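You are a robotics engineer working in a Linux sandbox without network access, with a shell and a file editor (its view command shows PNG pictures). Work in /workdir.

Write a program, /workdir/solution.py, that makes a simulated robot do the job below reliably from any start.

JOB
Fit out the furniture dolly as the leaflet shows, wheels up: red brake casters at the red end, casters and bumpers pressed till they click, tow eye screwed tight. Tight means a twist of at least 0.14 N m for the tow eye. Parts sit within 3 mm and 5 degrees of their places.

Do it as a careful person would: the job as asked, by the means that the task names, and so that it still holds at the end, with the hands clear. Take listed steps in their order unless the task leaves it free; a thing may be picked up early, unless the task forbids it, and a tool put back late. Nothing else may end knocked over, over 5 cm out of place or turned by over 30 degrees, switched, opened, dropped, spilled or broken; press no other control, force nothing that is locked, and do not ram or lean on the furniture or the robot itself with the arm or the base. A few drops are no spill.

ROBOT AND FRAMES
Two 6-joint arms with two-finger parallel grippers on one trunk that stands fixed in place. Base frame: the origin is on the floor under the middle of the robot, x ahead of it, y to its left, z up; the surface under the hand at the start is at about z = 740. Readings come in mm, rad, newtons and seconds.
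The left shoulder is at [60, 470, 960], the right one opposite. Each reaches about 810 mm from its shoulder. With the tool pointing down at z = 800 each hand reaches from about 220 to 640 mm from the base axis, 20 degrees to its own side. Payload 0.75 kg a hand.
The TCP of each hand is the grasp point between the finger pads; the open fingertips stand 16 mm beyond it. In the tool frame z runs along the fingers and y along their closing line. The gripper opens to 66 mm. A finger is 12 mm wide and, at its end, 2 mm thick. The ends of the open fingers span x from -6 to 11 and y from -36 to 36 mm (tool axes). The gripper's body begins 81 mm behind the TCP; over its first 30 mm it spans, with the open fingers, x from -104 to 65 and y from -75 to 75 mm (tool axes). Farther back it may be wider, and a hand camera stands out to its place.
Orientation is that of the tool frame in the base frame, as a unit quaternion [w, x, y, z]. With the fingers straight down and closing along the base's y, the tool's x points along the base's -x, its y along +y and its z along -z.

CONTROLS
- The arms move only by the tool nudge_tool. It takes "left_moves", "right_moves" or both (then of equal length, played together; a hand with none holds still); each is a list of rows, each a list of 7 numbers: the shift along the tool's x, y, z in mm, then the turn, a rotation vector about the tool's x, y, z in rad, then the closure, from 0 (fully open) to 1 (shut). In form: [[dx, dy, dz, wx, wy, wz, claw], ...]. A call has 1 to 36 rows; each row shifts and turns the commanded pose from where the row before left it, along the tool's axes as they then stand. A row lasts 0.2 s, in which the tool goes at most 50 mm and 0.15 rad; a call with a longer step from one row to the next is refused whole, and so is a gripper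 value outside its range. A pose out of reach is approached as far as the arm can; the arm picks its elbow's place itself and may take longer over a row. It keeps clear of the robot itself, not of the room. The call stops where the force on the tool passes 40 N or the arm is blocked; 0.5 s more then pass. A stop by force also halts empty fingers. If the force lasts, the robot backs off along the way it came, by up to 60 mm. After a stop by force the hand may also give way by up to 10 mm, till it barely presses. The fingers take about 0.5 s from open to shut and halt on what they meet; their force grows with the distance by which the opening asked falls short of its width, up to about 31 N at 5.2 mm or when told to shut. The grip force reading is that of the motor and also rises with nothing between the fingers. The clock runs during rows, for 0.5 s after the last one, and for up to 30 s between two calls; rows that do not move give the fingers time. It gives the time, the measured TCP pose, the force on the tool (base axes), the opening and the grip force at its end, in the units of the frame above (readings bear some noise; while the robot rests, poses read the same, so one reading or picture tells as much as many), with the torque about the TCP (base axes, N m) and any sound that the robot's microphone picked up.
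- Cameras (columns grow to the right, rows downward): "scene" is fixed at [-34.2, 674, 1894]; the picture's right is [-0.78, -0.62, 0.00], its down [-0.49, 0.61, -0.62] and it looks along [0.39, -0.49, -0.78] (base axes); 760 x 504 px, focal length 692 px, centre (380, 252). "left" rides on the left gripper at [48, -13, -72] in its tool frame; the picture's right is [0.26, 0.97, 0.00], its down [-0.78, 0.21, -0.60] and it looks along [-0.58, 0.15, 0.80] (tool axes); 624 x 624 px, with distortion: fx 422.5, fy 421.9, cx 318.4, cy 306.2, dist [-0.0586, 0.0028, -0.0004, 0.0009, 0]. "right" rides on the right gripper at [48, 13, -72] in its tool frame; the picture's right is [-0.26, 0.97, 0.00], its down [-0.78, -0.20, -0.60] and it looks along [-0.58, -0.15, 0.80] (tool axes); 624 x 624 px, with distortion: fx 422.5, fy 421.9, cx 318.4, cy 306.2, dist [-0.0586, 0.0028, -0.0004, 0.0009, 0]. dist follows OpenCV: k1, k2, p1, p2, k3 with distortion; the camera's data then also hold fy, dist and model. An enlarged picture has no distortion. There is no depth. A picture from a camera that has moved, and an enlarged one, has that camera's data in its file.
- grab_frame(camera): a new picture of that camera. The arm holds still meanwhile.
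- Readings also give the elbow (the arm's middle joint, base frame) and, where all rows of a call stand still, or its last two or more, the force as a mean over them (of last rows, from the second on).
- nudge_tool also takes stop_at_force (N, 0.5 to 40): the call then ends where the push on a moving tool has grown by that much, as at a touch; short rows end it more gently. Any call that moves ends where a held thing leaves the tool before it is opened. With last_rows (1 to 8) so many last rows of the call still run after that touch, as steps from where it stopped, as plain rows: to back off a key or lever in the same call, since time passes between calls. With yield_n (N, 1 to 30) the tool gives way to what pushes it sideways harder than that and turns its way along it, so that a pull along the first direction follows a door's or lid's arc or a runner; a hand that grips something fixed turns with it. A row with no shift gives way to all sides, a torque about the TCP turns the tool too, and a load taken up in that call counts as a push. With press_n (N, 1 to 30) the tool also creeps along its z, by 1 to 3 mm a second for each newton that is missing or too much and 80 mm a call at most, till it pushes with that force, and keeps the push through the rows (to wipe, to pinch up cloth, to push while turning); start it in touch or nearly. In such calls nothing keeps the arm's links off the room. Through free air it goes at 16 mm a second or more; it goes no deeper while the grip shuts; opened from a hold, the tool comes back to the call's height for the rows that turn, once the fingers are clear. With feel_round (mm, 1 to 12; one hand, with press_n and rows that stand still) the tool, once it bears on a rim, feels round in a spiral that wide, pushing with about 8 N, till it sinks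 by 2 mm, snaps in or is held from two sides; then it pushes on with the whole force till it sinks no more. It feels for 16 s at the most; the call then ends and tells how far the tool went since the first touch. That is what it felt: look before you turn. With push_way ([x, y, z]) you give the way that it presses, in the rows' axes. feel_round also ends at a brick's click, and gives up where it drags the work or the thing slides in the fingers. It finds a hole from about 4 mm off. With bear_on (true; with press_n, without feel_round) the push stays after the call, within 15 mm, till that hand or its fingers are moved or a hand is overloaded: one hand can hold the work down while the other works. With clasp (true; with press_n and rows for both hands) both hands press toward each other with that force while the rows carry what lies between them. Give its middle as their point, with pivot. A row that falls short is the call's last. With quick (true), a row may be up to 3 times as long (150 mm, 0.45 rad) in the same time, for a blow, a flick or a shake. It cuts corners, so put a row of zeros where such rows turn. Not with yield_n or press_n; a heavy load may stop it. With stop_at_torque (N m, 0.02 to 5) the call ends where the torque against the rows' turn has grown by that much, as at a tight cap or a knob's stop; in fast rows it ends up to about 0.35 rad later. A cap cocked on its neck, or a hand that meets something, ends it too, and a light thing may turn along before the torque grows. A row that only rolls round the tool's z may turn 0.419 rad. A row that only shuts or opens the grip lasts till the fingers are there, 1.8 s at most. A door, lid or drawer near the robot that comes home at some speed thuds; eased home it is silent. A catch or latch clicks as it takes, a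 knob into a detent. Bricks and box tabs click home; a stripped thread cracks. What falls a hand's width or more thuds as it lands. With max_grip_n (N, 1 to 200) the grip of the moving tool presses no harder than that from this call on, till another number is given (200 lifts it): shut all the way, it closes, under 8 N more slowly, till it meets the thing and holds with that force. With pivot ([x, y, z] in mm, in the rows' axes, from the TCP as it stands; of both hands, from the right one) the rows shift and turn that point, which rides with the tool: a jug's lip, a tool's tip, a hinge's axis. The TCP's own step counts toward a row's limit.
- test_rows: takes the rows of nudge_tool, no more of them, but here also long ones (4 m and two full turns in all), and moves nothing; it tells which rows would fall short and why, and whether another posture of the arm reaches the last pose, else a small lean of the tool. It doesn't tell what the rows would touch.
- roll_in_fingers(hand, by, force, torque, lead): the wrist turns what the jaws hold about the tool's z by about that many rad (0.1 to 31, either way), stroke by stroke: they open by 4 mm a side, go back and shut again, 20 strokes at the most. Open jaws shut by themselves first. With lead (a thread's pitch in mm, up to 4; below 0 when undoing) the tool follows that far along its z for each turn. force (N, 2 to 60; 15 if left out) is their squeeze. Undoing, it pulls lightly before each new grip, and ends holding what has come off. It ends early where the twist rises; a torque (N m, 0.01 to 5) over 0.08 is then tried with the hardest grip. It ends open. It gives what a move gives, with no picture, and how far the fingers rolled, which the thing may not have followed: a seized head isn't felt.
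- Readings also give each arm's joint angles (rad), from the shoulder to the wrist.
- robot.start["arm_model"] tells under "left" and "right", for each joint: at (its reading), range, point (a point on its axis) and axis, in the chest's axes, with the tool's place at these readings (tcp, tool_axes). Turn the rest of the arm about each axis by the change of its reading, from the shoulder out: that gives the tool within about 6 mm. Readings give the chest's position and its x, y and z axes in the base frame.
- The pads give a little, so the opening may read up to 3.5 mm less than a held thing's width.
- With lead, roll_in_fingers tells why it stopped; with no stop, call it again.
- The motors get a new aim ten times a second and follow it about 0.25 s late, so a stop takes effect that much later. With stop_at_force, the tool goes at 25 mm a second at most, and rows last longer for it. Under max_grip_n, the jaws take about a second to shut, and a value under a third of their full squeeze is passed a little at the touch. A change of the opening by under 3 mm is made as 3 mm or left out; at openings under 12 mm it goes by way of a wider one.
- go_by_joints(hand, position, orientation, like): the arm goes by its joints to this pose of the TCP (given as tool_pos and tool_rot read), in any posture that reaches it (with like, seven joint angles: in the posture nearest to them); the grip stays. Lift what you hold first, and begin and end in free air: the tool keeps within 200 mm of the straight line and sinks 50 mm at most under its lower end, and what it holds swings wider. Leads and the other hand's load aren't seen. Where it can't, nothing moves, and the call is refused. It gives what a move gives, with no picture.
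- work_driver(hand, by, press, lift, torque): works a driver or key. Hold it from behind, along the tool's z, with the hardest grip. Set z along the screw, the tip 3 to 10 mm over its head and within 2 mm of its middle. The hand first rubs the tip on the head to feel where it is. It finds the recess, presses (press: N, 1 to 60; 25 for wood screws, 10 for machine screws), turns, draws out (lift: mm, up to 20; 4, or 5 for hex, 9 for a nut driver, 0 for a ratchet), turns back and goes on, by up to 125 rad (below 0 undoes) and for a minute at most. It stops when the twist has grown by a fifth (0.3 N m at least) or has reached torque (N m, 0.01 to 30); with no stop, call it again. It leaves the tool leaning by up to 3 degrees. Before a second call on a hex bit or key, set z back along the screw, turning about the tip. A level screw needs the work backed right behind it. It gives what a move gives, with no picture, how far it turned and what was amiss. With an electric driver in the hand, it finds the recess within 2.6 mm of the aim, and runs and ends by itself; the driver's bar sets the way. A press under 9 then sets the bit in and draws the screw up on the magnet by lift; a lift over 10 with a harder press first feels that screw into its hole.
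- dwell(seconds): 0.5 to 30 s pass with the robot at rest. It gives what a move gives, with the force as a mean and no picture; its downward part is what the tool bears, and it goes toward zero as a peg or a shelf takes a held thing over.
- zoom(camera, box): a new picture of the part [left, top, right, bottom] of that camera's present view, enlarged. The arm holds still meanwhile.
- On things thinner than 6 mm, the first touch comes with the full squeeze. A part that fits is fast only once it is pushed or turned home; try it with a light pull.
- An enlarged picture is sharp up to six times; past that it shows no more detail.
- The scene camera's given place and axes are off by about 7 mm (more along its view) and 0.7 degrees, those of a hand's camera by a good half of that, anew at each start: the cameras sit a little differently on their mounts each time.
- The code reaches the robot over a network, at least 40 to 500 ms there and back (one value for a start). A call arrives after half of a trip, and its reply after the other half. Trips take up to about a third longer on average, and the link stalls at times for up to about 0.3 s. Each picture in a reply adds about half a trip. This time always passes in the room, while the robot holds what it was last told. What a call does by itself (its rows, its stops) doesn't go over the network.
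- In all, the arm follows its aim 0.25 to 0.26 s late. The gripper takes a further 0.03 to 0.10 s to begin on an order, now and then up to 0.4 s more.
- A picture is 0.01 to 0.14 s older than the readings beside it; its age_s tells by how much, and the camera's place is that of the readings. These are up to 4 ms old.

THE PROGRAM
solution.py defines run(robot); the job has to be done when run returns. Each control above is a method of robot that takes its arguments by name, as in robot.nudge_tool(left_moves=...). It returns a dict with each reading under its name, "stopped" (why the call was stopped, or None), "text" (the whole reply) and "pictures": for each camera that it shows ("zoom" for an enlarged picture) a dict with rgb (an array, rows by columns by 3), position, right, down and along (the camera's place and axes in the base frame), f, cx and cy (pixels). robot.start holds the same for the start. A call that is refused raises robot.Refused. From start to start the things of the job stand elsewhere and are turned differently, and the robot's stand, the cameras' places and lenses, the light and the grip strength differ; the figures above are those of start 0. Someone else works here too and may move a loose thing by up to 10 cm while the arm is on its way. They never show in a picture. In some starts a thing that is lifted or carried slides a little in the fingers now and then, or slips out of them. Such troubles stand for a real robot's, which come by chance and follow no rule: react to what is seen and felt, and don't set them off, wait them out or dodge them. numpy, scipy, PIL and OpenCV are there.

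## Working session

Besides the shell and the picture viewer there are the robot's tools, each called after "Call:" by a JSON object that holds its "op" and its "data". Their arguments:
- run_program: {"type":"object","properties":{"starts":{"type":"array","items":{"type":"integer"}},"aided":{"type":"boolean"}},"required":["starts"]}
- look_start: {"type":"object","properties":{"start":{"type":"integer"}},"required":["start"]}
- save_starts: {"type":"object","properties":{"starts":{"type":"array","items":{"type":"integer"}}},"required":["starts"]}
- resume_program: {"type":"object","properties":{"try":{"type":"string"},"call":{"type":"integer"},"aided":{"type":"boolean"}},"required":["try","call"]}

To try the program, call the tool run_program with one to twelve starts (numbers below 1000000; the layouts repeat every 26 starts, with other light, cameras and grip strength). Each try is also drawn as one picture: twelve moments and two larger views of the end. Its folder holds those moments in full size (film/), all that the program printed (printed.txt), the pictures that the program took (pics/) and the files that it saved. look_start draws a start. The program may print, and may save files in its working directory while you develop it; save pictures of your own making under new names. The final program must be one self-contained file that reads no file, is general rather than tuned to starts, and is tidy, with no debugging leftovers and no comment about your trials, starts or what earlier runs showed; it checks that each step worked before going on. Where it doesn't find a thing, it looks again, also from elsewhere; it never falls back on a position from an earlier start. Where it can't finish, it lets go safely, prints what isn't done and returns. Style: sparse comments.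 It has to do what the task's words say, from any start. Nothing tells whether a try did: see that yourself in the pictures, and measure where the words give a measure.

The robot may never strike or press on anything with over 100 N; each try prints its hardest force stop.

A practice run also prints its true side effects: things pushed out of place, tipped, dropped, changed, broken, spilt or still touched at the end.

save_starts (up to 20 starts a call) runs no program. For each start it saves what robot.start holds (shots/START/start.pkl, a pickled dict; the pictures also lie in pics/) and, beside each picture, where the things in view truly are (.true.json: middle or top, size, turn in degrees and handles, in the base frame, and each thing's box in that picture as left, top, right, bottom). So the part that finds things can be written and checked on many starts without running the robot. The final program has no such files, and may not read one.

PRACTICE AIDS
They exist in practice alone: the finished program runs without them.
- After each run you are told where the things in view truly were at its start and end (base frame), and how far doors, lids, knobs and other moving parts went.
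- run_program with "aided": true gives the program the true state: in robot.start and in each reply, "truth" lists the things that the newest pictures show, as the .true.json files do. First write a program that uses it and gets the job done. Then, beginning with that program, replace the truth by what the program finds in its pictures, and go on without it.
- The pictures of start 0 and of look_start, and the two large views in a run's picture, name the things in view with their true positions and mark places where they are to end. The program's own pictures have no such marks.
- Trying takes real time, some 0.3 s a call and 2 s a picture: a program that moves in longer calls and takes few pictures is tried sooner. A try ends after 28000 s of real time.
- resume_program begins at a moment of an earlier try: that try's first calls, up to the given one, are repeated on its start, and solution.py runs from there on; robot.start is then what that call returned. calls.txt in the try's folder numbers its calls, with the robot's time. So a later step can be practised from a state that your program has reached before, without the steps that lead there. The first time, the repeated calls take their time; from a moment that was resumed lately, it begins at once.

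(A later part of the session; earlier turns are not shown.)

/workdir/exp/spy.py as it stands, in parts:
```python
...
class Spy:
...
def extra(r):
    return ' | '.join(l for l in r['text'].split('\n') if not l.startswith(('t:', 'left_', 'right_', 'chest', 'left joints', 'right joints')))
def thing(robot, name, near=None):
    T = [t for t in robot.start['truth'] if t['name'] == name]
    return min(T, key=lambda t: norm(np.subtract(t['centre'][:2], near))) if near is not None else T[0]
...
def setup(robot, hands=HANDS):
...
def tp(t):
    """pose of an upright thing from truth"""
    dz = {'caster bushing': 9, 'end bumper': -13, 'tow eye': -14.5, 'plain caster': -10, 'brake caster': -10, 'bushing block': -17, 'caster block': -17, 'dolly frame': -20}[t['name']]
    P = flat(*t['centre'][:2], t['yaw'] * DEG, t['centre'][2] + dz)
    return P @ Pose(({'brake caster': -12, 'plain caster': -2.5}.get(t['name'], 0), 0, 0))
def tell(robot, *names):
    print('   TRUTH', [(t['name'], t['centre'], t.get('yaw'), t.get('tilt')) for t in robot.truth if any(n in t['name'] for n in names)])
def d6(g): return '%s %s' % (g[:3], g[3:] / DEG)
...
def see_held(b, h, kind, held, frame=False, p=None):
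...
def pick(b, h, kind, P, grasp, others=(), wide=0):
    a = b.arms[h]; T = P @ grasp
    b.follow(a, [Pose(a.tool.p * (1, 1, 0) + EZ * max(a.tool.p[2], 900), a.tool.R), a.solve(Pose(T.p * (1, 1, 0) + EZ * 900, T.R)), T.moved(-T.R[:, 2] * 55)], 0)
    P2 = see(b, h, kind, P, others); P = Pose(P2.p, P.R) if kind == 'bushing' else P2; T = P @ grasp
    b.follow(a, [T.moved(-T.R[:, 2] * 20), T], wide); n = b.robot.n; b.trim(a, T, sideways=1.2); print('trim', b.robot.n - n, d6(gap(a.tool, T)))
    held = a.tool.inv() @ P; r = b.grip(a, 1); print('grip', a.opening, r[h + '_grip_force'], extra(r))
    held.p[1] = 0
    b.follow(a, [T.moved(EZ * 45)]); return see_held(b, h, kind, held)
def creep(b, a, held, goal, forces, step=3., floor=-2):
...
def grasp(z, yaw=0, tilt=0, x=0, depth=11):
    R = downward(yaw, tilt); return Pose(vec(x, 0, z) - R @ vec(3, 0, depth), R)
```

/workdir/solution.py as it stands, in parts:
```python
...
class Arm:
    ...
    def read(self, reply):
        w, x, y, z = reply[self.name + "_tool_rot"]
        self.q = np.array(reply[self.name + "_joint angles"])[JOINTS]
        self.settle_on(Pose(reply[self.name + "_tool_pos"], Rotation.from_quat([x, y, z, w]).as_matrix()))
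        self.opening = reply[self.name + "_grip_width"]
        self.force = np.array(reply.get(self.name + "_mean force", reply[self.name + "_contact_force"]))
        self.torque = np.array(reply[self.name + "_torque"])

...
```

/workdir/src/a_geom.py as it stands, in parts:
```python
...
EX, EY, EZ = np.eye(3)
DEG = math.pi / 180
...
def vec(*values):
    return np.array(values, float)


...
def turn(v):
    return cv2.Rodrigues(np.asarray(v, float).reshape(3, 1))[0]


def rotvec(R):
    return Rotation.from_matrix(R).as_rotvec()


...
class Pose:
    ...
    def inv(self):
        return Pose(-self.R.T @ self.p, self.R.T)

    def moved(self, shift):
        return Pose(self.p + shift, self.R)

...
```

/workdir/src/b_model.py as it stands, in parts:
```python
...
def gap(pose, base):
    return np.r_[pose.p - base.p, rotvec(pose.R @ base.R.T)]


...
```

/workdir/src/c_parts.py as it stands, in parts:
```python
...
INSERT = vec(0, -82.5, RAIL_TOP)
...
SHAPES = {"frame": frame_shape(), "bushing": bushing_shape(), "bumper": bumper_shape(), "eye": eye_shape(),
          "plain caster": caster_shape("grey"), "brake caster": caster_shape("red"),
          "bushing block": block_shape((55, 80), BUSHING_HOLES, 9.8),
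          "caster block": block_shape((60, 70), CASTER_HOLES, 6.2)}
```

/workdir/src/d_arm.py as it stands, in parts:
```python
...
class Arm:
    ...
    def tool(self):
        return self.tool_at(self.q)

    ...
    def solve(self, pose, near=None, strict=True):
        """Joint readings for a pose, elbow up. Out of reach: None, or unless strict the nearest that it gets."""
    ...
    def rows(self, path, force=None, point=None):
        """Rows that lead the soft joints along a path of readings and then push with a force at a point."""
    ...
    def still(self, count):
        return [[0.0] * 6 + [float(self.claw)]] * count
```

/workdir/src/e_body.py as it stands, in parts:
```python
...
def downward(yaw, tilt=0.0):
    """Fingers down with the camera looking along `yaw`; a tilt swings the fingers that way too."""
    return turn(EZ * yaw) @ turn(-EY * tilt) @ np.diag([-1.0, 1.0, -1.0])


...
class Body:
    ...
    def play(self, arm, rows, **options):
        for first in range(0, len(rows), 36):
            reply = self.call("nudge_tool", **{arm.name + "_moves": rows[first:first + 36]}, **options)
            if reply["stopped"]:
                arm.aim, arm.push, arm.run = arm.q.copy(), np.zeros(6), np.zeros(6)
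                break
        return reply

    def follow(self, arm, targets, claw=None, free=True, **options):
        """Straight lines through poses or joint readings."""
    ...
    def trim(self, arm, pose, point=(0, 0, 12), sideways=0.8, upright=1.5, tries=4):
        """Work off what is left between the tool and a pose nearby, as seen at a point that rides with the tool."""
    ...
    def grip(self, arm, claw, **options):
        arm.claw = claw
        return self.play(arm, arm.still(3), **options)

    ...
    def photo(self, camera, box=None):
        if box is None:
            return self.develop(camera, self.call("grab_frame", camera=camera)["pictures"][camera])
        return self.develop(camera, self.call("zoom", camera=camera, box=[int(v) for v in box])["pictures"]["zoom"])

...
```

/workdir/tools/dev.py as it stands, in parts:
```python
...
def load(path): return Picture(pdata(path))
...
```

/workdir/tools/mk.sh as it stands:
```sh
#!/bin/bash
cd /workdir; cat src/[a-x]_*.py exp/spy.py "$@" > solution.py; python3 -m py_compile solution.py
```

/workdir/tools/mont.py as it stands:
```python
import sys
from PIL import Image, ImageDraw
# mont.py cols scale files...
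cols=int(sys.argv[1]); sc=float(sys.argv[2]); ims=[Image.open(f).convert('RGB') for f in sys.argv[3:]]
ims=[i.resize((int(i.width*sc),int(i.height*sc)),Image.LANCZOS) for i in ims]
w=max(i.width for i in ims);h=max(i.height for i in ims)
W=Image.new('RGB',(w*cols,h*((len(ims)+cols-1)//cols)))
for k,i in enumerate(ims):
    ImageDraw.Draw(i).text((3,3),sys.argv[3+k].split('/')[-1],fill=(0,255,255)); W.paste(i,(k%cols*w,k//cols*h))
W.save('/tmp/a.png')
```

View /tmp/a.png

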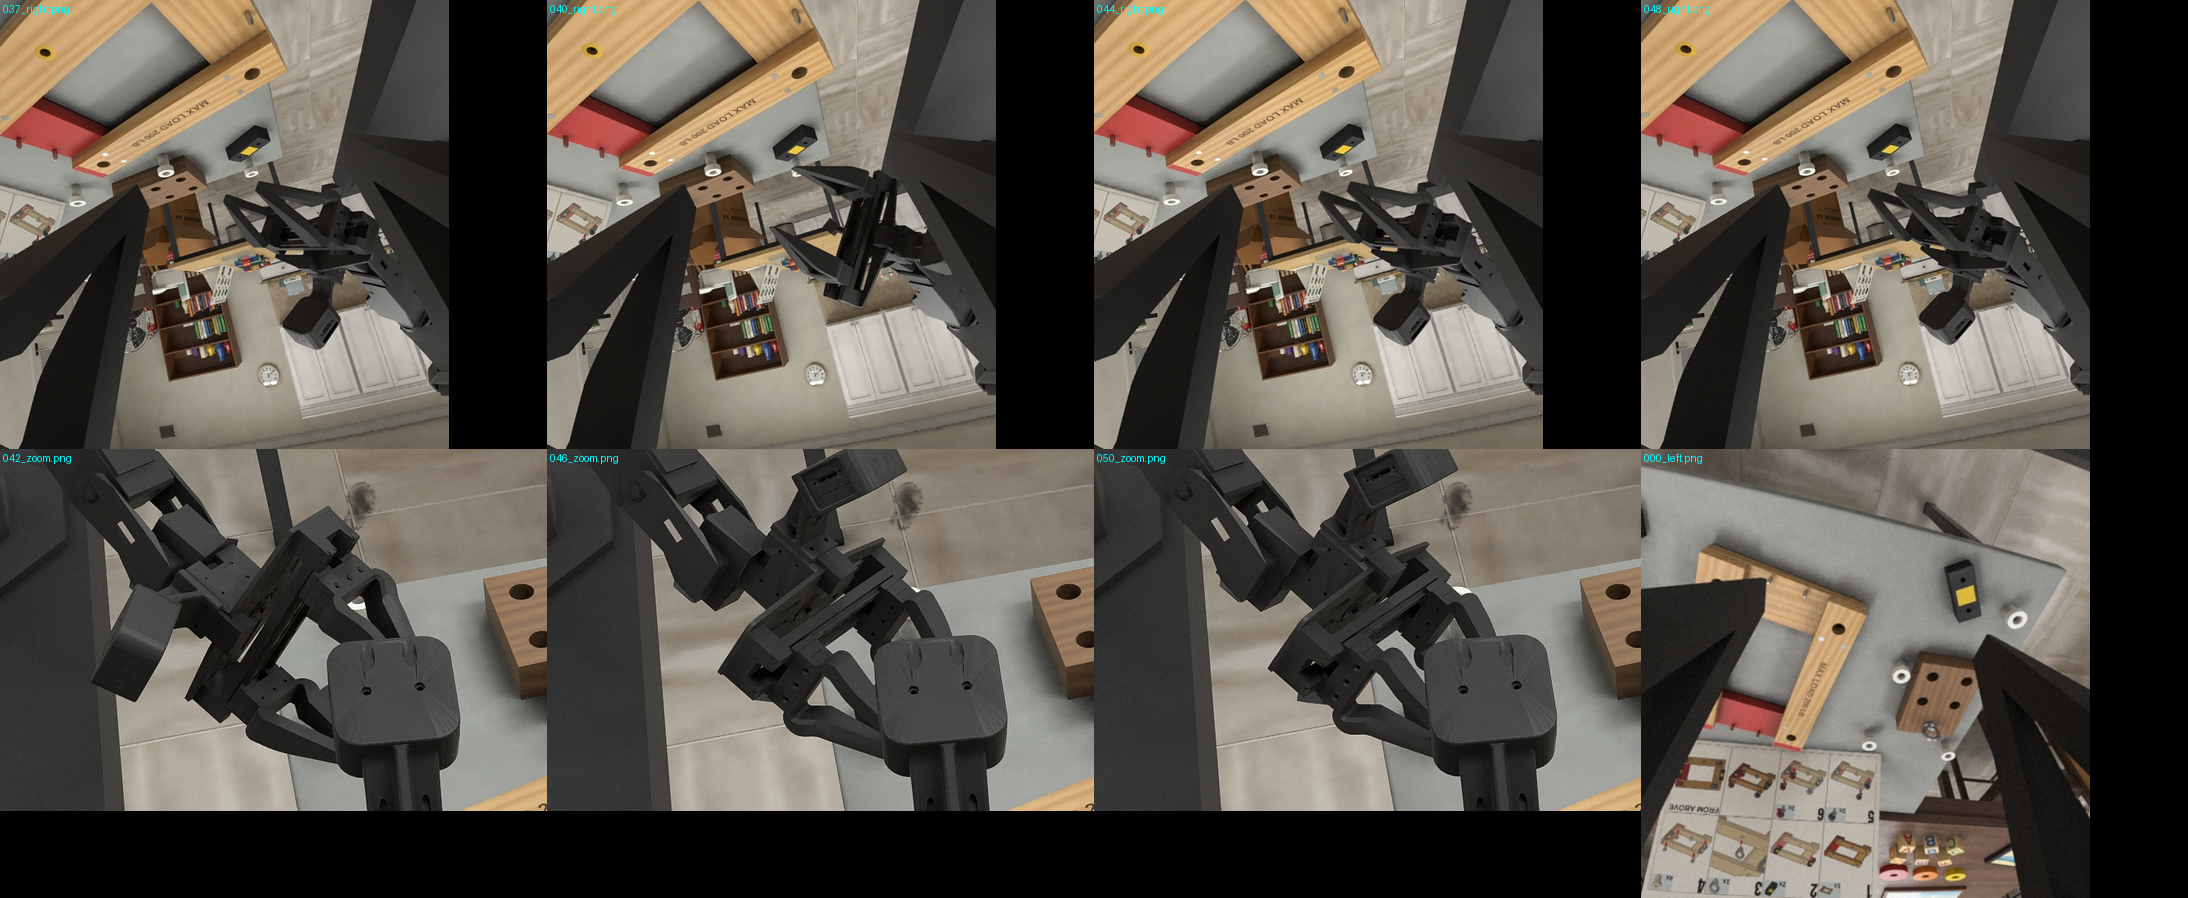

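```bash
cd /workdir && cat > exp/e4.py <<'EOF'
def roll(b, a, angle, force=None, **kw):
    q = a.q.copy(); q[5] += angle * a.signs[5]
    return b.play(a, a.rows([a.q + (q - a.q) * s for s in np.linspace(0, 1, 1 + math.ceil(abs(angle) / .14))[1:]], force) + a.still(2), **kw)
def run(robot):
    robot = Spy(robot)
    b = setup(robot, ['left']); a = b.arms['left']
    P = tp(thing(robot, 'tow eye')); blk = tp(thing(robot, 'bushing block')); print(P.p, a.signs, a.limits)
    g = min((grasp(21.2, y, 0, 0, 9) @ Pose((2.5, 0, 0)) for y in (math.pi / 2, -math.pi / 2)), key=lambda g: abs(a.solve(P @ g)[5]))
    held = pick(b, 'left', 'eye', P, g, [(SHAPES['bushing block'], blk)], .1); tell(robot, 'eye'); print('held', held @ vec(0, 0, 21.2), rotvec(held.R @ g.R) / DEG)
    goal = Pose(b.frame @ INSERT)
    for yaw in range(0, 360, 10):
        G = goal @ Pose(R=turn(EZ * yaw * DEG)); q = a.solve(G @ held.inv())
        if q is not None and -2.9 < q[5] * a.signs[5] < -2.6: break
    goal = G; T = goal @ held.inv(); print('yaw', yaw, q)
    b.follow(a, [a.tool.moved(EZ * 40), a.solve(T.moved(EZ * 90)), T.moved(EZ * 25)])
    F0 = b.frame; held = see_held(b, 'left', 'eye', held, True); goal = b.frame @ F0.inv() @ goal
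    T = (goal @ held.inv()).moved(EZ * 14); pt = held @ vec(0, 0, -11)
    b.follow(a, [T]); n = b.robot.n; b.trim(a, T, pt, .5, tries=6); print('trim', b.robot.n - n, d6(gap(a.tool @ held, goal)))
    see_held(b, 'left', 'eye', held, True); print('  seen', d6(gap(b.seen, goal))); tell(robot, 'eye', 'frame')
    creep(b, a, held, goal, [0, 2], 2.); see_held(b, 'left', 'eye', held, True); print('  seen', d6(gap(b.seen, goal))); tell(robot, 'eye')
    print('CALL', robot.n); b.robot = None; pickle.dump((b, held, goal), open('state.pkl', 'wb')); b.robot = robot
    def say(tag, r): print(tag, 'pos', (a.tool @ held).p - goal.p, 'q5 %.2f' % a.q[5], 'F', a.force, 'T', a.torque.round(2).tolist(), a.opening, extra(r)[:150])
    for k in range(5): say('first', roll(b, a, 1.1, -EZ * 3))
    see_held(b, 'left', 'eye', held, True); print('  seen', d6(gap(b.seen, goal))); tell(robot, 'eye')
    for k in range(20):
        b.play(a, a.rows([a.q]) + a.still(1)); b.grip(a, .1); roll(b, a, -math.pi); b.photo('left'); tell(robot, 'eye'); r = b.grip(a, 1); say('regrip', r)
        if a.opening < 30: break
        r = roll(b, a, math.pi, -EZ * 2, stop_at_torque=.2); say('stroke', r)
        if r['stopped']: break
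    for k in range(3):
        r = roll(b, a, .02); say('more', r)
    b.grip(a, .1); b.follow(a, [a.tool.moved(EZ * 50)]); b.photo('left'); tell(robot, 'eye', 'frame')
EOF
tools/mk.sh exp/e4.py
```

```text
(no output)
```

Call:
{"op": "run_program", "data": {"starts": [12], "aided": true}}

```text
start 12: the program crashed; ended at 62 s after 33 calls; force stops 0; side effects: dolly eye is still touched; picture: runs/008_start12/film.png
truly, at the start (base frame, mm): dolly frame middle [458.0, 9.0, 760.0], turned -89.0 degrees; caster bushing middle [617.0, 281.0, 759.0], turned 86.0 degrees; caster bushing middle [304.0, 23.0, 759.0], turned 29.0 degrees; caster bushing middle [621.0, 172.0, 759.0], turned 42.0 degrees; caster bushing middle [331.0, 312.0, 759.0], turned 151.0 degrees; plain caster middle [456.0, -202.0, 784.0], turned 4.0 degrees; plain caster middle [371.0, -307.0, 756.0], turned 25.0 degrees; brake caster middle [546.0, -196.0, 784.0], turned 4.0 degrees; brake caster middle [531.0, -322.0, 754.0], turned 82.0 degrees; end bumper middle [309.0, 214.0, 753.0], turned -92.0 degrees; end bumper middle [301.0, -229.0, 753.0], turned -11.0 degrees; tow eye middle [526.0, 272.0, 789.0], turned -80.0 degrees; caster wheel middle [468.0, -201.0, 817.0], turned to 0.0 degrees (shut 0.0, open 360.0); caster wheel middle [368.0, -272.0, 753.0], turned to 7.0 degrees (shut 0.0, open 360.0); bushing block middle [472.0, 263.0, 757.0], turned -80.0 degrees; caster wheel middle [548.0, -196.0, 817.0], turned to 0.0 degrees (shut 0.0, open 360.0)
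truly, at the end (base frame, mm): dolly frame middle [458.0, 9.0, 760.0], turned -89.0 degrees; caster bushing middle [617.0, 281.0, 759.0], turned 86.0 degrees; caster bushing middle [304.0, 23.0, 759.0], turned 29.0 degrees; caster bushing middle [621.0, 172.0, 759.0], turned 42.0 degrees; caster bushing middle [331.0, 312.0, 759.0], turned 151.0 degrees; plain caster middle [456.0, -202.0, 784.0], turned 4.0 degrees; plain caster middle [371.0, -307.0, 756.0], turned 25.0 degrees; brake caster middle [546.0, -196.0, 784.0], turned 4.0 degrees; brake caster middle [531.0, -322.0, 754.0], turned 82.0 degrees; end bumper middle [309.0, 214.0, 753.0], turned -92.0 degrees; end bumper middle [301.0, -229.0, 753.0], turned -11.0 degrees; tow eye middle [378.0, 7.0, 807.0], turned 13.0 degrees; caster wheel middle [468.0, -201.0, 817.0], turned to 0.0 degrees (shut 0.0, open 360.0); worn brake middle [330.0, -525.0, 756.0], turned 90.0 degrees; caster wheel middle [548.0, -196.0, 817.0], turned to 0.0 degrees (shut 0.0, open 360.0); caster wheel middle [368.0, -272.0, 753.0], turned to 7.0 degrees (shut 0.0, open 360.0)
truly, parts that move: caster wheel turns from 0 (shut) to 360 (open) degrees: 0 at the start, 0 to 0 on the way, 0 at the end; caster wheel turns from 0 (shut) to 360 (open) degrees: 7 at the start, 7 to 7 on the way, 7 at the end; caster wheel turns from 0 (shut) to 360 (open) degrees: 0 at the start, 0 to 0 on the way, 0 at the end; caster wheel turns from 0 (shut) to 360 (open) degrees: 7 at the start, 7 to 7 on the way, 7 at the end
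53396039295 202.1475931997954 [ 2.8 -4.7  2.7]
   miss [ 1.7  1.9 -5.3] [0.6 0.5 0.4]
 left frame fit 0.96 612 surprise 1.7 tool err [-1.3  3.4 -1. ] [-0.57, 1.96, -0.82]
   miss [ 0.1 -0.1 -3.4] [0.3 0.4 0.2]
 left frame fit 0.93 739 surprise 3.6 tool err [1.5 0.1 1.3] [0.26, 0.13, -0.07]
   miss [ 0.1 -0.5 -1.3] [ 0.5 -0.3 -0.4]
 left frame fit 0.91 508 surprise 1.2 tool err [-1.1  0.8 -0.7] [-0.03, 0.07, 0.03]
left [-0.4 -0.2  0.3  1.7  0.9 -1.6] [ 3.8  1.4 -1.1 -2.4 -0.7 -2.1] [ 0.1 -0.1 -0.1]
[526.  272.  774.5] [-1.  1.  1. -1.  1. -1.] [[-3.1  3.1]
 [-1.8  1.2]
 [ 0.   3.1]
 [-3.1  3.1]
 [-1.8  2.2]
 [-3.1  3.1]]
see eye 0.31 49 [-0.7 -0.8 -0.3] [-0.  -0.3 -1.3]
trim 3 [ 1.1 -0.1 -0.5] [-0.   0.6  0.2]
grip 33.2 31.7 
held eye 0.76 55 [-2.3  1.2  2.4] [-0.4 -3.3 -1.3] opening 33.2
   TRUTH [('tow eye', [526.0, 272.0, 834.0], -80.0, 1)]
held [ 0.4  1.  11. ] [-0.3 -3.9 -1.1]
yaw 10 [ 1.   0.8  1.1 -0.   1.1  2.7]
held eye 0.65 45 [ 0.1 -0.1  0.9] [ 0.   1.8 -1.7] opening 33.1
  frame 0.94 256 su 0.8 tool err [ 0.4 -0.1 -0.4] [ 0.1 -0.   0. ]
trim 6 [-0.3 -0.7 13.7] [-0.   0.7 -0.2]
held eye 0.84 59 [-0.7  0.1  0.8] [ 0.3 -0.4 -1.8] opening 33.1
  frame 0.94 256 su 0.4 tool err [ 0.2  0.  -0.1] [-0.  -0.2  0. ]
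  seen [ 1.  0. 14.] [0.4 0.3 1.6]
   TRUTH [('dolly frame', [458.0, 9.0, 760.0], -89.0, 0), ('tow eye', [377.0, 7.0, 812.0], 13.0, 1)]
   creep f 0 [-0.1 -0.6 10.4] [ 0.2 -0.2  0.3] F [ 10.4 -15.   -3.4] 33.1 
   creep f 0 [ 1.1 -1.7 10.4] [-0.4 -0.5  0.3] F [ 10.8 -16.4  -3. ] 33.1 
   creep f 2 [-0.2 -1.   8.9] [-0.4  0.1  0.2] F [-6.6  9.3  2. ] 33.1 
   creep f 2 [ 0.5 -1.2  8.9] [0.  0.2 0.3] F [-10.4  14.2   2.3] 33.1 
held eye 0.78 55 [-0.5  0.1  0.6] [ 0.1 -0.4 -1.5] opening 33.1
  frame 0.95 261 su 0.1 tool err [-0.  -0.1  0. ] [ 0.  -0.1  0. ]
  seen [ 1.5 -0.1  8.6] [0.4 0.1 1.8]
   TRUTH [('tow eye', [378.0, 7.0, 807.0], 13.0, 1)]
CALL 33
Traceback (most recent call last):
  File "solution.py", line 909, in run
    print('CALL', robot.n); b.robot = None; pickle.dump((b, held, goal), open('state.pkl', 'wb')); b.robot = robot
                                            ~~~~~~~~~~~^^^^^^^^^^^^^^^^^^^^^^^^^^^^^^^^^^^^^^^^^^
_pickle.PicklingError: Can't pickle <class '<run_path>.Body'>: import of module '<run_path>' failed
```

```bash
cd /workdir && cat >> exp/spy.py <<'EOF'
class _P(pickle.Pickler):
    def persistent_id(s, o):
        if isinstance(o, Spy): return 'robot'
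        if isinstance(o, type) and globals().get(o.__name__) is o and o.__module__.startswith(('<', '__main__')): return o.__name__
def save_state(o, name='state.pkl'):
    with open(name, 'wb') as f: _P(f).dump(o)
def load_state(name, robot):
    u = type('U', (pickle.Unpickler,), {'persistent_load': lambda s, k: robot if k == 'robot' else globals()[k]})
    return u(open(name, 'rb')).load()
EOF
python3 - <<'EOF'
s=open('/workdir/exp/e4.py').read()
s=s.replace("b.robot = None; pickle.dump((b, held, goal), open('state.pkl', 'wb')); b.robot = robot","save_state((b, held, goal))")
open('/workdir/exp/e4.py','w').write(s)
EOF
tools/mk.sh exp/e4.py; python3 - <<'EOF'
import sys; sys.path.insert(0,'/workdir')
import runpy,os
os.chdir('/tmp')
g=runpy.run_path('/workdir/solution.py')
try:
    g['save_state']([g['Pose']()]); print(g['load_state']('state.pkl',None))
except Exception as e: print('ERR',e)
EOF
cd runs/008_start12; python3 /workdir/tools/mont.py 3 0.9 v*.jpg
```

```text
[<<run_path>.Pose object at 0x7fe47d11fd70>]
```

View /tmp/a.png

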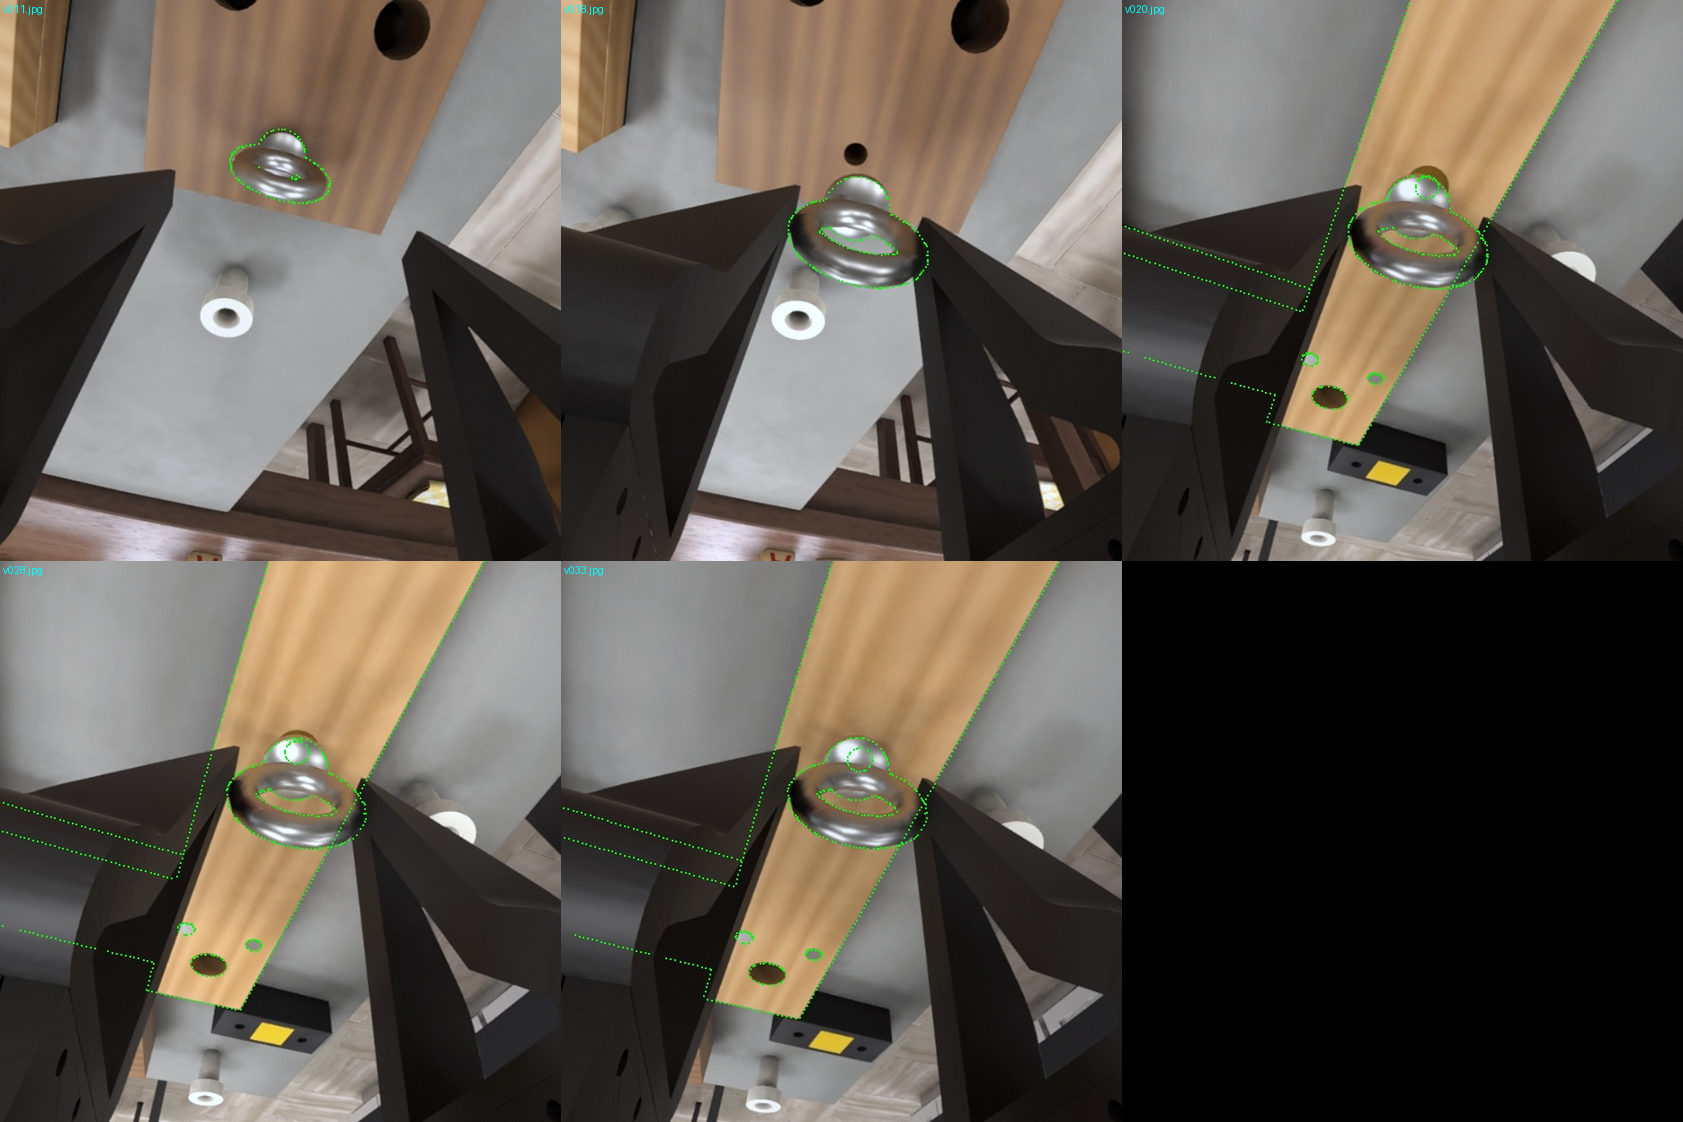

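Call:
{"op": "run_program", "data": {"starts": [12], "aided": true}}

```text
start 12: the program ran to its end; ended at 97 s after 48 calls; force stops 0; side effects: none; picture: runs/009_start12/film.png
truly, at the start (base frame, mm): dolly frame middle [458.0, 9.0, 760.0], turned -89.0 degrees; caster bushing middle [617.0, 281.0, 759.0], turned 86.0 degrees; caster bushing middle [304.0, 23.0, 759.0], turned 29.0 degrees; caster bushing middle [621.0, 172.0, 759.0], turned 42.0 degrees; caster bushing middle [331.0, 312.0, 759.0], turned 151.0 degrees; plain caster middle [456.0, -202.0, 784.0], turned 4.0 degrees; plain caster middle [371.0, -307.0, 756.0], turned 25.0 degrees; brake caster middle [546.0, -196.0, 784.0], turned 4.0 degrees; brake caster middle [531.0, -322.0, 754.0], turned 82.0 degrees; end bumper middle [309.0, 214.0, 753.0], turned -92.0 degrees; end bumper middle [301.0, -229.0, 753.0], turned -11.0 degrees; tow eye middle [526.0, 272.0, 789.0], turned -80.0 degrees; caster wheel middle [468.0, -201.0, 817.0], turned to 0.0 degrees (shut 0.0, open 360.0); caster wheel middle [368.0, -272.0, 753.0], turned to 7.0 degrees (shut 0.0, open 360.0); bushing block middle [472.0, 263.0, 757.0], turned -80.0 degrees; caster wheel middle [548.0, -196.0, 817.0], turned to 0.0 degrees (shut 0.0, open 360.0)
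truly, at the end (base frame, mm): dolly frame middle [455.0, 5.0, 760.0], turned -88.0 degrees; caster bushing middle [617.0, 281.0, 759.0], turned 86.0 degrees; caster bushing middle [304.0, 23.0, 759.0], turned 29.0 degrees; caster bushing middle [621.0, 172.0, 759.0], turned 42.0 degrees; caster bushing middle [331.0, 312.0, 759.0], turned 151.0 degrees; plain caster middle [456.0, -202.0, 784.0], turned 4.0 degrees; plain caster middle [371.0, -307.0, 756.0], turned 25.0 degrees; brake caster middle [546.0, -196.0, 784.0], turned 4.0 degrees; brake caster middle [531.0, -322.0, 754.0], turned 82.0 degrees; end bumper middle [309.0, 214.0, 753.0], turned -92.0 degrees; end bumper middle [301.0, -229.0, 753.0], turned -11.0 degrees; tow eye middle [373.0, 3.0, 803.0], turned 65.0 degrees; caster wheel middle [468.0, -201.0, 817.0], turned to 0.0 degrees (shut 0.0, open 360.0); worn brake middle [330.0, -525.0, 756.0], turned 90.0 degrees; caster wheel middle [368.0, -272.0, 753.0], turned to 7.0 degrees (shut 0.0, open 360.0); caster wheel middle [548.0, -196.0, 817.0], turned to 0.0 degrees (shut 0.0, open 360.0)
truly, parts that move: caster wheel turns from 0 (shut) to 360 (open) degrees: 0 at the start, 0 to 0 on the way, 0 at the end; caster wheel turns from 0 (shut) to 360 (open) degrees: 7 at the start, 7 to 7 on the way, 7 at the end; caster wheel turns from 0 (shut) to 360 (open) degrees: 0 at the start, 0 to 0 on the way, 0 at the end; caster wheel turns from 0 (shut) to 360 (open) degrees: 7 at the start, 7 to 7 on the way, 7 at the end
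 1 [-0.3  1.  -0.8] [ 0.3  0.7 -0. ]
grip 33.2 31.8 
held eye 0.80 59 [-0.8  0.1  1.5] [ 0.  -1.7  0.4] opening 33.2
   TRUTH [('tow eye', [528.0, 272.0, 835.0], -80.0, 2)]
held [0.1 0.3 9.7] [ 0.4 -2.4  0.4]
yaw 10 [ 1.   0.9  1.  -0.   1.2  2.7]
held eye 0.80 59 [ 0.  -0.1 -0.3] [ 0.2 -0.1  0.3] opening 33.2
  frame 0.95 257 su 0.2 tool err [ 0.2  0.  -0.2] [ 0.1 -0.   0. ]
trim 5 [ 0.5  0.  12.6] [ 0.2 -0.2 -0.1]
held eye 0.76 54 [-0.3  0.   0.3] [ 0.  -0.1 -0.2] opening 33.2
  frame 0.95 247 su 0.3 tool err [ 0.1 -0.1 -0.2] [ 0.  -0.1  0. ]
  seen [ 1.7  1.  12.6] [ 0.4 -0.3  0.1]
   TRUTH [('dolly frame', [458.0, 9.0, 760.0], -89.0, 0), ('tow eye', [377.0, 9.0, 809.0], 12.0, 2)]
   creep f 0 [-1.5 -0.6 11.7] [ 0.   0.3 -0.1] F [-0.8  1.2  2.5] 33.2 
   creep f 0 [ 0.7 -0.3 11.4] [-0.  -0.1 -0.1] F [ 0.4 -1.3  3. ] 33.2 
   creep f 2 [ 1.7 -0.5 10.3] [-0.3 -0.3 -0. ] F [ 1.6 -3.4  8.8] 33.2 
   creep f 2 [ 1.6 -0.5 10.3] [-0.3 -0.3 -0. ] F [ 6.9 -9.2  9.3] 33.2 
held eye 0.75 55 [-1.3  0.8  1.1] [ 0.1 -0.7 -1.2] opening 33.2
  frame 0.96 252 su 0.2 tool err [ 0.2 -0.3  0.1] [ 0. -0.  0.]
  seen [1.5 1.2 9.5] [ 0.6 -0.1  1.1]
   TRUTH [('tow eye', [378.0, 9.0, 807.0], 12.0, 2)]
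CALL 30
first pos [-0.6  0.6  8.4] q5 1.63 F [ 2.1 -3.   6.3] T [-0.07, 0.03, 0.0] 33.1 
first pos [-0.5 -0.7  8.7] q5 0.53 F [-5.5  7.6  3.5] T [-0.21, -0.1, 0.03] 33.1 
first pos [-2.  -1.5  8. ] q5 -0.58 F [-3.6  3.4  2.8] T [-0.27, -0.21, 0.06] 33.2 
first pos [-2.6 -0.2  7.3] q5 -1.68 F [ 2.6 -3.8  4.6] T [0.27, 0.3, 0.04] 33.1 
first pos [-1.9  0.5  6.8] q5 -2.79 F [ 1.4 -2.5  4.2] T [0.16, 0.18, 0.03] 33.0 
held eye 0.51 36 [ 0.7 -0.2  1. ] [-0.   0.8 -1.2] opening 33.0
  frame 1.00 259 su 10.5 tool err [ 1.  -0.9  0.4] [-0.1 -0.1  0.4]
  seen [0.5 0.6 6.8] [-0.2  1.8 44.5]
   TRUTH [('tow eye', [375.0, 10.0, 803.0], 60.0, 0)]
   TRUTH [('tow eye', [375.0, 10.0, 803.0], 60.0, 0)]
regrip pos [-1.6  1.2  5.5] q5 0.35 F [-6.   9.   0.3] T [-0.26, -0.11, -0.03] 33.0 
stroke pos [2.5 5.7 4.6] q5 -0.87 F [-5.7  6.8 -0.1] T [-0.22, -0.19, -0.07] 6.9 stopped in row 10 (left hand): the held thing left the tool; the commanded pose is now the measured one
more pos [2.6 5.9 4.6] q5 -0.88 F [-4.4  5.5 -0. ] T [0.03, 0.18, 0.09] 6.9 
more pos [2.6 5.8 4.6] q5 -0.89 F [-4.1  5.8 -0.2] T [0.05, -0.11, 0.01] 6.9 
more pos [2.7 5.7 4.6] q5 -0.91 F [-4.2  5.6 -0.1] T [-0.01, 0.16, 0.08] 6.9 
   TRUTH [('dolly frame', [455.0, 5.0, 760.0], -88.0, 0), ('tow eye', [373.0, 3.0, 803.0], 65.0, 0)]
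```

```bash
cd /workdir && cat > exp/e5.py <<'EOF'
def roll(b, a, angle, force=None, step=.14, **kw):
    q = a.q.copy(); q[5] += angle * a.signs[5]
    return b.play(a, a.rows([a.q + (q - a.q) * s for s in np.linspace(0, 1, 1 + math.ceil(abs(angle) / step))[1:]], force) + a.still(2), **kw)
def run(robot):
    robot = Spy(robot)
    b, held, goal = load_state('/workdir/runs/009_start12/state.pkl', robot); a = b.arms['left']
    for h, arm in b.arms.items(): arm.errors = b.state[b.SLOTS[h]]
    def say(tag, r): print(tag, 'pos', a.tool.p - goal.p, 'q5 %.3f' % a.q[5], 'F', a.force, 'T', a.torque.round(2).tolist(), a.opening, extra(r)[:150])
    for k in range(10):
        say('first', roll(b, a, .55, -EZ * 3)); b.photo('left', (200, 100, 450, 350)); tell(robot, 'eye')
    b.play(a, a.rows([a.q]) + a.still(1)); b.grip(a, .1); b.photo('left'); tell(robot, 'eye')
    roll(b, a, -math.pi * 1.5); T = Pose(goal.p + EZ * 43, downward(a.tool.yaw + math.pi)); b.trim(a, T)
    for k in range(20):
        r = b.grip(a, 1); say('regrip', r)
        r = roll(b, a, math.pi, stop_at_torque=.1); say('stroke', r)
        if r['stopped']: break
        b.grip(a, .2); roll(b, a, -math.pi); b.photo('left'); tell(robot, 'eye')
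        T = T.moved(-EZ * 1); b.trim(a, Pose(T.p, downward(a.tool.yaw + math.pi)), sideways=1.5)
    print('CALL', robot.n); save_state((b, held, goal))
    for k in range(14):
        r = roll(b, a, .03); say('more', r)
    b.grip(a, .1); b.follow(a, [a.tool.moved(EZ * 50)]); b.photo('left'); tell(robot, 'eye', 'frame')
EOF
tools/mk.sh exp/e5.py; sed -n 26,34p runs/009_start12/calls.txt
```

```text
26 53.2 s nudge_tool
27 54.9 s nudge_tool
28 56.5 s nudge_tool
29 58.1 s nudge_tool
30 58.4 s grab_frame
31 61.9 s nudge_tool
32 64.9 s nudge_tool
33 67.8 s nudge_tool
34 70.8 s nudge_tool
```

Call:
{"op": "resume_program", "data": {"try": "009_start12", "call": 30, "aided": true}}

```text
start 12: the program ran to its end; ended at 345 s after 123 calls; force stops 0; side effects: none; picture: runs/010_start12/film.png
truly, at the start (base frame, mm): dolly frame middle [458.0, 9.0, 760.0], turned -89.0 degrees; caster bushing middle [617.0, 281.0, 759.0], turned 86.0 degrees; caster bushing middle [304.0, 23.0, 759.0], turned 29.0 degrees; caster bushing middle [621.0, 172.0, 759.0], turned 42.0 degrees; caster bushing middle [331.0, 312.0, 759.0], turned 151.0 degrees; plain caster middle [456.0, -202.0, 784.0], turned 4.0 degrees; plain caster middle [371.0, -307.0, 756.0], turned 25.0 degrees; brake caster middle [546.0, -196.0, 784.0], turned 4.0 degrees; brake caster middle [531.0, -322.0, 754.0], turned 82.0 degrees; end bumper middle [309.0, 214.0, 753.0], turned -92.0 degrees; end bumper middle [301.0, -229.0, 753.0], turned -11.0 degrees; tow eye middle [526.0, 272.0, 789.0], turned -80.0 degrees; caster wheel middle [468.0, -201.0, 817.0], turned to 0.0 degrees (shut 0.0, open 360.0); caster wheel middle [368.0, -272.0, 753.0], turned to 7.0 degrees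 (shut 0.0, open 360.0); bushing block middle [472.0, 263.0, 757.0], turned -80.0 degrees; caster wheel middle [548.0, -196.0, 817.0], turned to 0.0 degrees (shut 0.0, open 360.0)
truly, at the end (base frame, mm): dolly frame middle [458.0, 7.0, 760.0], turned -90.0 degrees; caster bushing middle [617.0, 281.0, 759.0], turned 86.0 degrees; caster bushing middle [304.0, 23.0, 759.0], turned 29.0 degrees; caster bushing middle [621.0, 172.0, 759.0], turned 42.0 degrees; caster bushing middle [331.0, 312.0, 759.0], turned 151.0 degrees; plain caster middle [456.0, -202.0, 784.0], turned 4.0 degrees; plain caster middle [371.0, -307.0, 756.0], turned 25.0 degrees; brake caster middle [546.0, -196.0, 784.0], turned 4.0 degrees; brake caster middle [531.0, -322.0, 754.0], turned 82.0 degrees; end bumper middle [309.0, 214.0, 753.0], turned -92.0 degrees; end bumper middle [301.0, -229.0, 753.0], turned -11.0 degrees; tow eye middle [375.0, 7.0, 796.0], turned -142.0 degrees; caster wheel middle [468.0, -201.0, 817.0], turned to 0.0 degrees (shut 0.0, open 360.0); worn brake middle [330.0, -525.0, 756.0], turned 90.0 degrees; caster wheel middle [368.0, -272.0, 753.0], turned to 7.0 degrees (shut 0.0, open 360.0); caster wheel middle [548.0, -196.0, 817.0], turned to 0.0 degrees (shut 0.0, open 360.0)
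truly, parts that move: caster wheel turns from 0 (shut) to 360 (open) degrees: 0 at the start, 0 to 0 on the way, 0 at the end; caster wheel turns from 0 (shut) to 360 (open) degrees: 7 at the start, 7 to 7 on the way, 7 at the end; caster wheel turns from 0 (shut) to 360 (open) degrees: 0 at the start, 0 to 0 on the way, 0 at the end
 T [0.07, 0.04, 0.05] 4.5 
   TRUTH [('tow eye', [374.0, 9.0, 798.0], -132.0, 0)]
regrip pos [ 1.5 -2.5 36.2] q5 1.831 F [-1.   0.3  1.5] T [0.3, 0.22, -0.01] 5.0 
stroke pos [-1.9 -3.2 35.2] q5 -1.321 F [-2.5 -0.6  1.4] T [-0.11, -0.17, -0.01] 5.0 
   TRUTH [('tow eye', [376.0, 7.0, 798.0], 46.0, 0)]
regrip pos [ 0.2 -0.6 35.1] q5 1.827 F [ 4.6 -6.7  0.7] T [0.03, 0.03, -0.02] 4.6 
stroke pos [-3.6 -1.  34.6] q5 -1.321 F [-1.4  0.3  0.3] T [0.09, -0.11, 0.04] 4.6 
   TRUTH [('tow eye', [374.0, 9.0, 797.0], -134.0, 0)]
regrip pos [-1.4  1.3 32.5] q5 1.811 F [ 2.5 -4.6  0.6] T [-0.3, -0.25, -0.01] 4.5 
stroke pos [-4.5  1.6 32. ] q5 -1.333 F [-2.6  0.1  1.2] T [-0.1, -0.13, 0.08] 4.5 
   TRUTH [('tow eye', [373.0, 12.0, 797.0], 46.0, 0)]
regrip pos [-1.8  0.6 32.8] q5 1.808 F [ 1.4 -1.6  0.6] T [0.14, 0.07, 0.03] 5.1 
stroke pos [-2.5  0.5 31.9] q5 -1.336 F [ 2.4 -4.7  2. ] T [0.3, 0.06, 0.03] 5.0 
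   TRUTH [('tow eye', [373.0, 9.0, 796.0], -134.0, 0)]
regrip pos [ 0.2 -0.3 33. ] q5 1.794 F [-2.8  3.6  0. ] T [-0.11, -0.16, 0.06] 4.6 
stroke pos [ 0.3 -0.4 32.8] q5 1.690 F [ 0.9 -1.1  3.4] T [-0.24, -0.12, -0.25] 4.5 stopped in row 3 (left hand): the torque grew by the amount asked; the commanded pose is now the measured one
CALL 106
more pos [ 0.2 -0.3 32.9] q5 1.688 F [-3.8  5.9 -0.1] T [-0.22, -0.08, 0.08] 4.5 
more pos [ 0.2 -0.4 32.9] q5 1.688 F [-3.2  5.3  0. ] T [-0.18, -0.12, 0.07] 4.5 
more pos [ 0.2 -0.4 32.9] q5 1.688 F [-2.9  4.9 -0.1] T [-0.22, -0.09, 0.06] 4.5 
more pos [ 0.2 -0.4 32.9] q5 1.688 F [-2.8  4.6 -0. ] T [-0.2, -0.11, 0.07] 4.5 
more pos [ 0.2 -0.4 32.9] q5 1.686 F [-2.4  4.   0.2] T [-0.21, -0.09, 0.08] 4.5 
more pos [ 0.2 -0.3 32.9] q5 1.686 F [-7.4 11.1  0. ] T [-0.31, -0.19, 0.05] 4.5 
more pos [ 0.2 -0.3 32.9] q5 1.686 F [-6.6  9.2 -0.1] T [-0.17, -0.11, 0.07] 4.5 
more pos [ 0.2 -0.4 32.9] q5 1.686 F [-6.   8.7  0.1] T [-0.25, -0.13, 0.04] 4.5 
more pos [ 0.2 -0.4 32.9] q5 1.686 F [-5.6  8.4  0.2] T [-0.22, -0.15, 0.05] 4.5 
more pos [ 0.2 -0.4 32.8] q5 1.686 F [-5.1  7.5  0.1] T [-0.2, -0.14, 0.04] 4.5 
more pos [ 0.3 -0.4 32.8] q5 1.686 F [-5.   7.   0.1] T [-0.19, -0.15, 0.03] 4.5 
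more pos [ 0.3 -0.4 32.8] q5 1.686 F [-4.5  6.6  0.3] T [-0.2, -0.18, 0.04] 4.5 
more pos [ 0.3 -0.4 32.8] q5 1.686 F [-4.2  5.9 -0.1] T [-0.24, -0.12, 0.07] 4.5 
more pos [ 0.3 -0.4 32.8] q5 1.686 F [-4.1  5.2 -0.2] T [-0.2, -0.14, 0.05] 4.5 
   TRUTH [('dolly frame', [458.0, 7.0, 760.0], -90.0, 0), ('tow eye', [375.0, 7.0, 796.0], -142.0, 0)]
```

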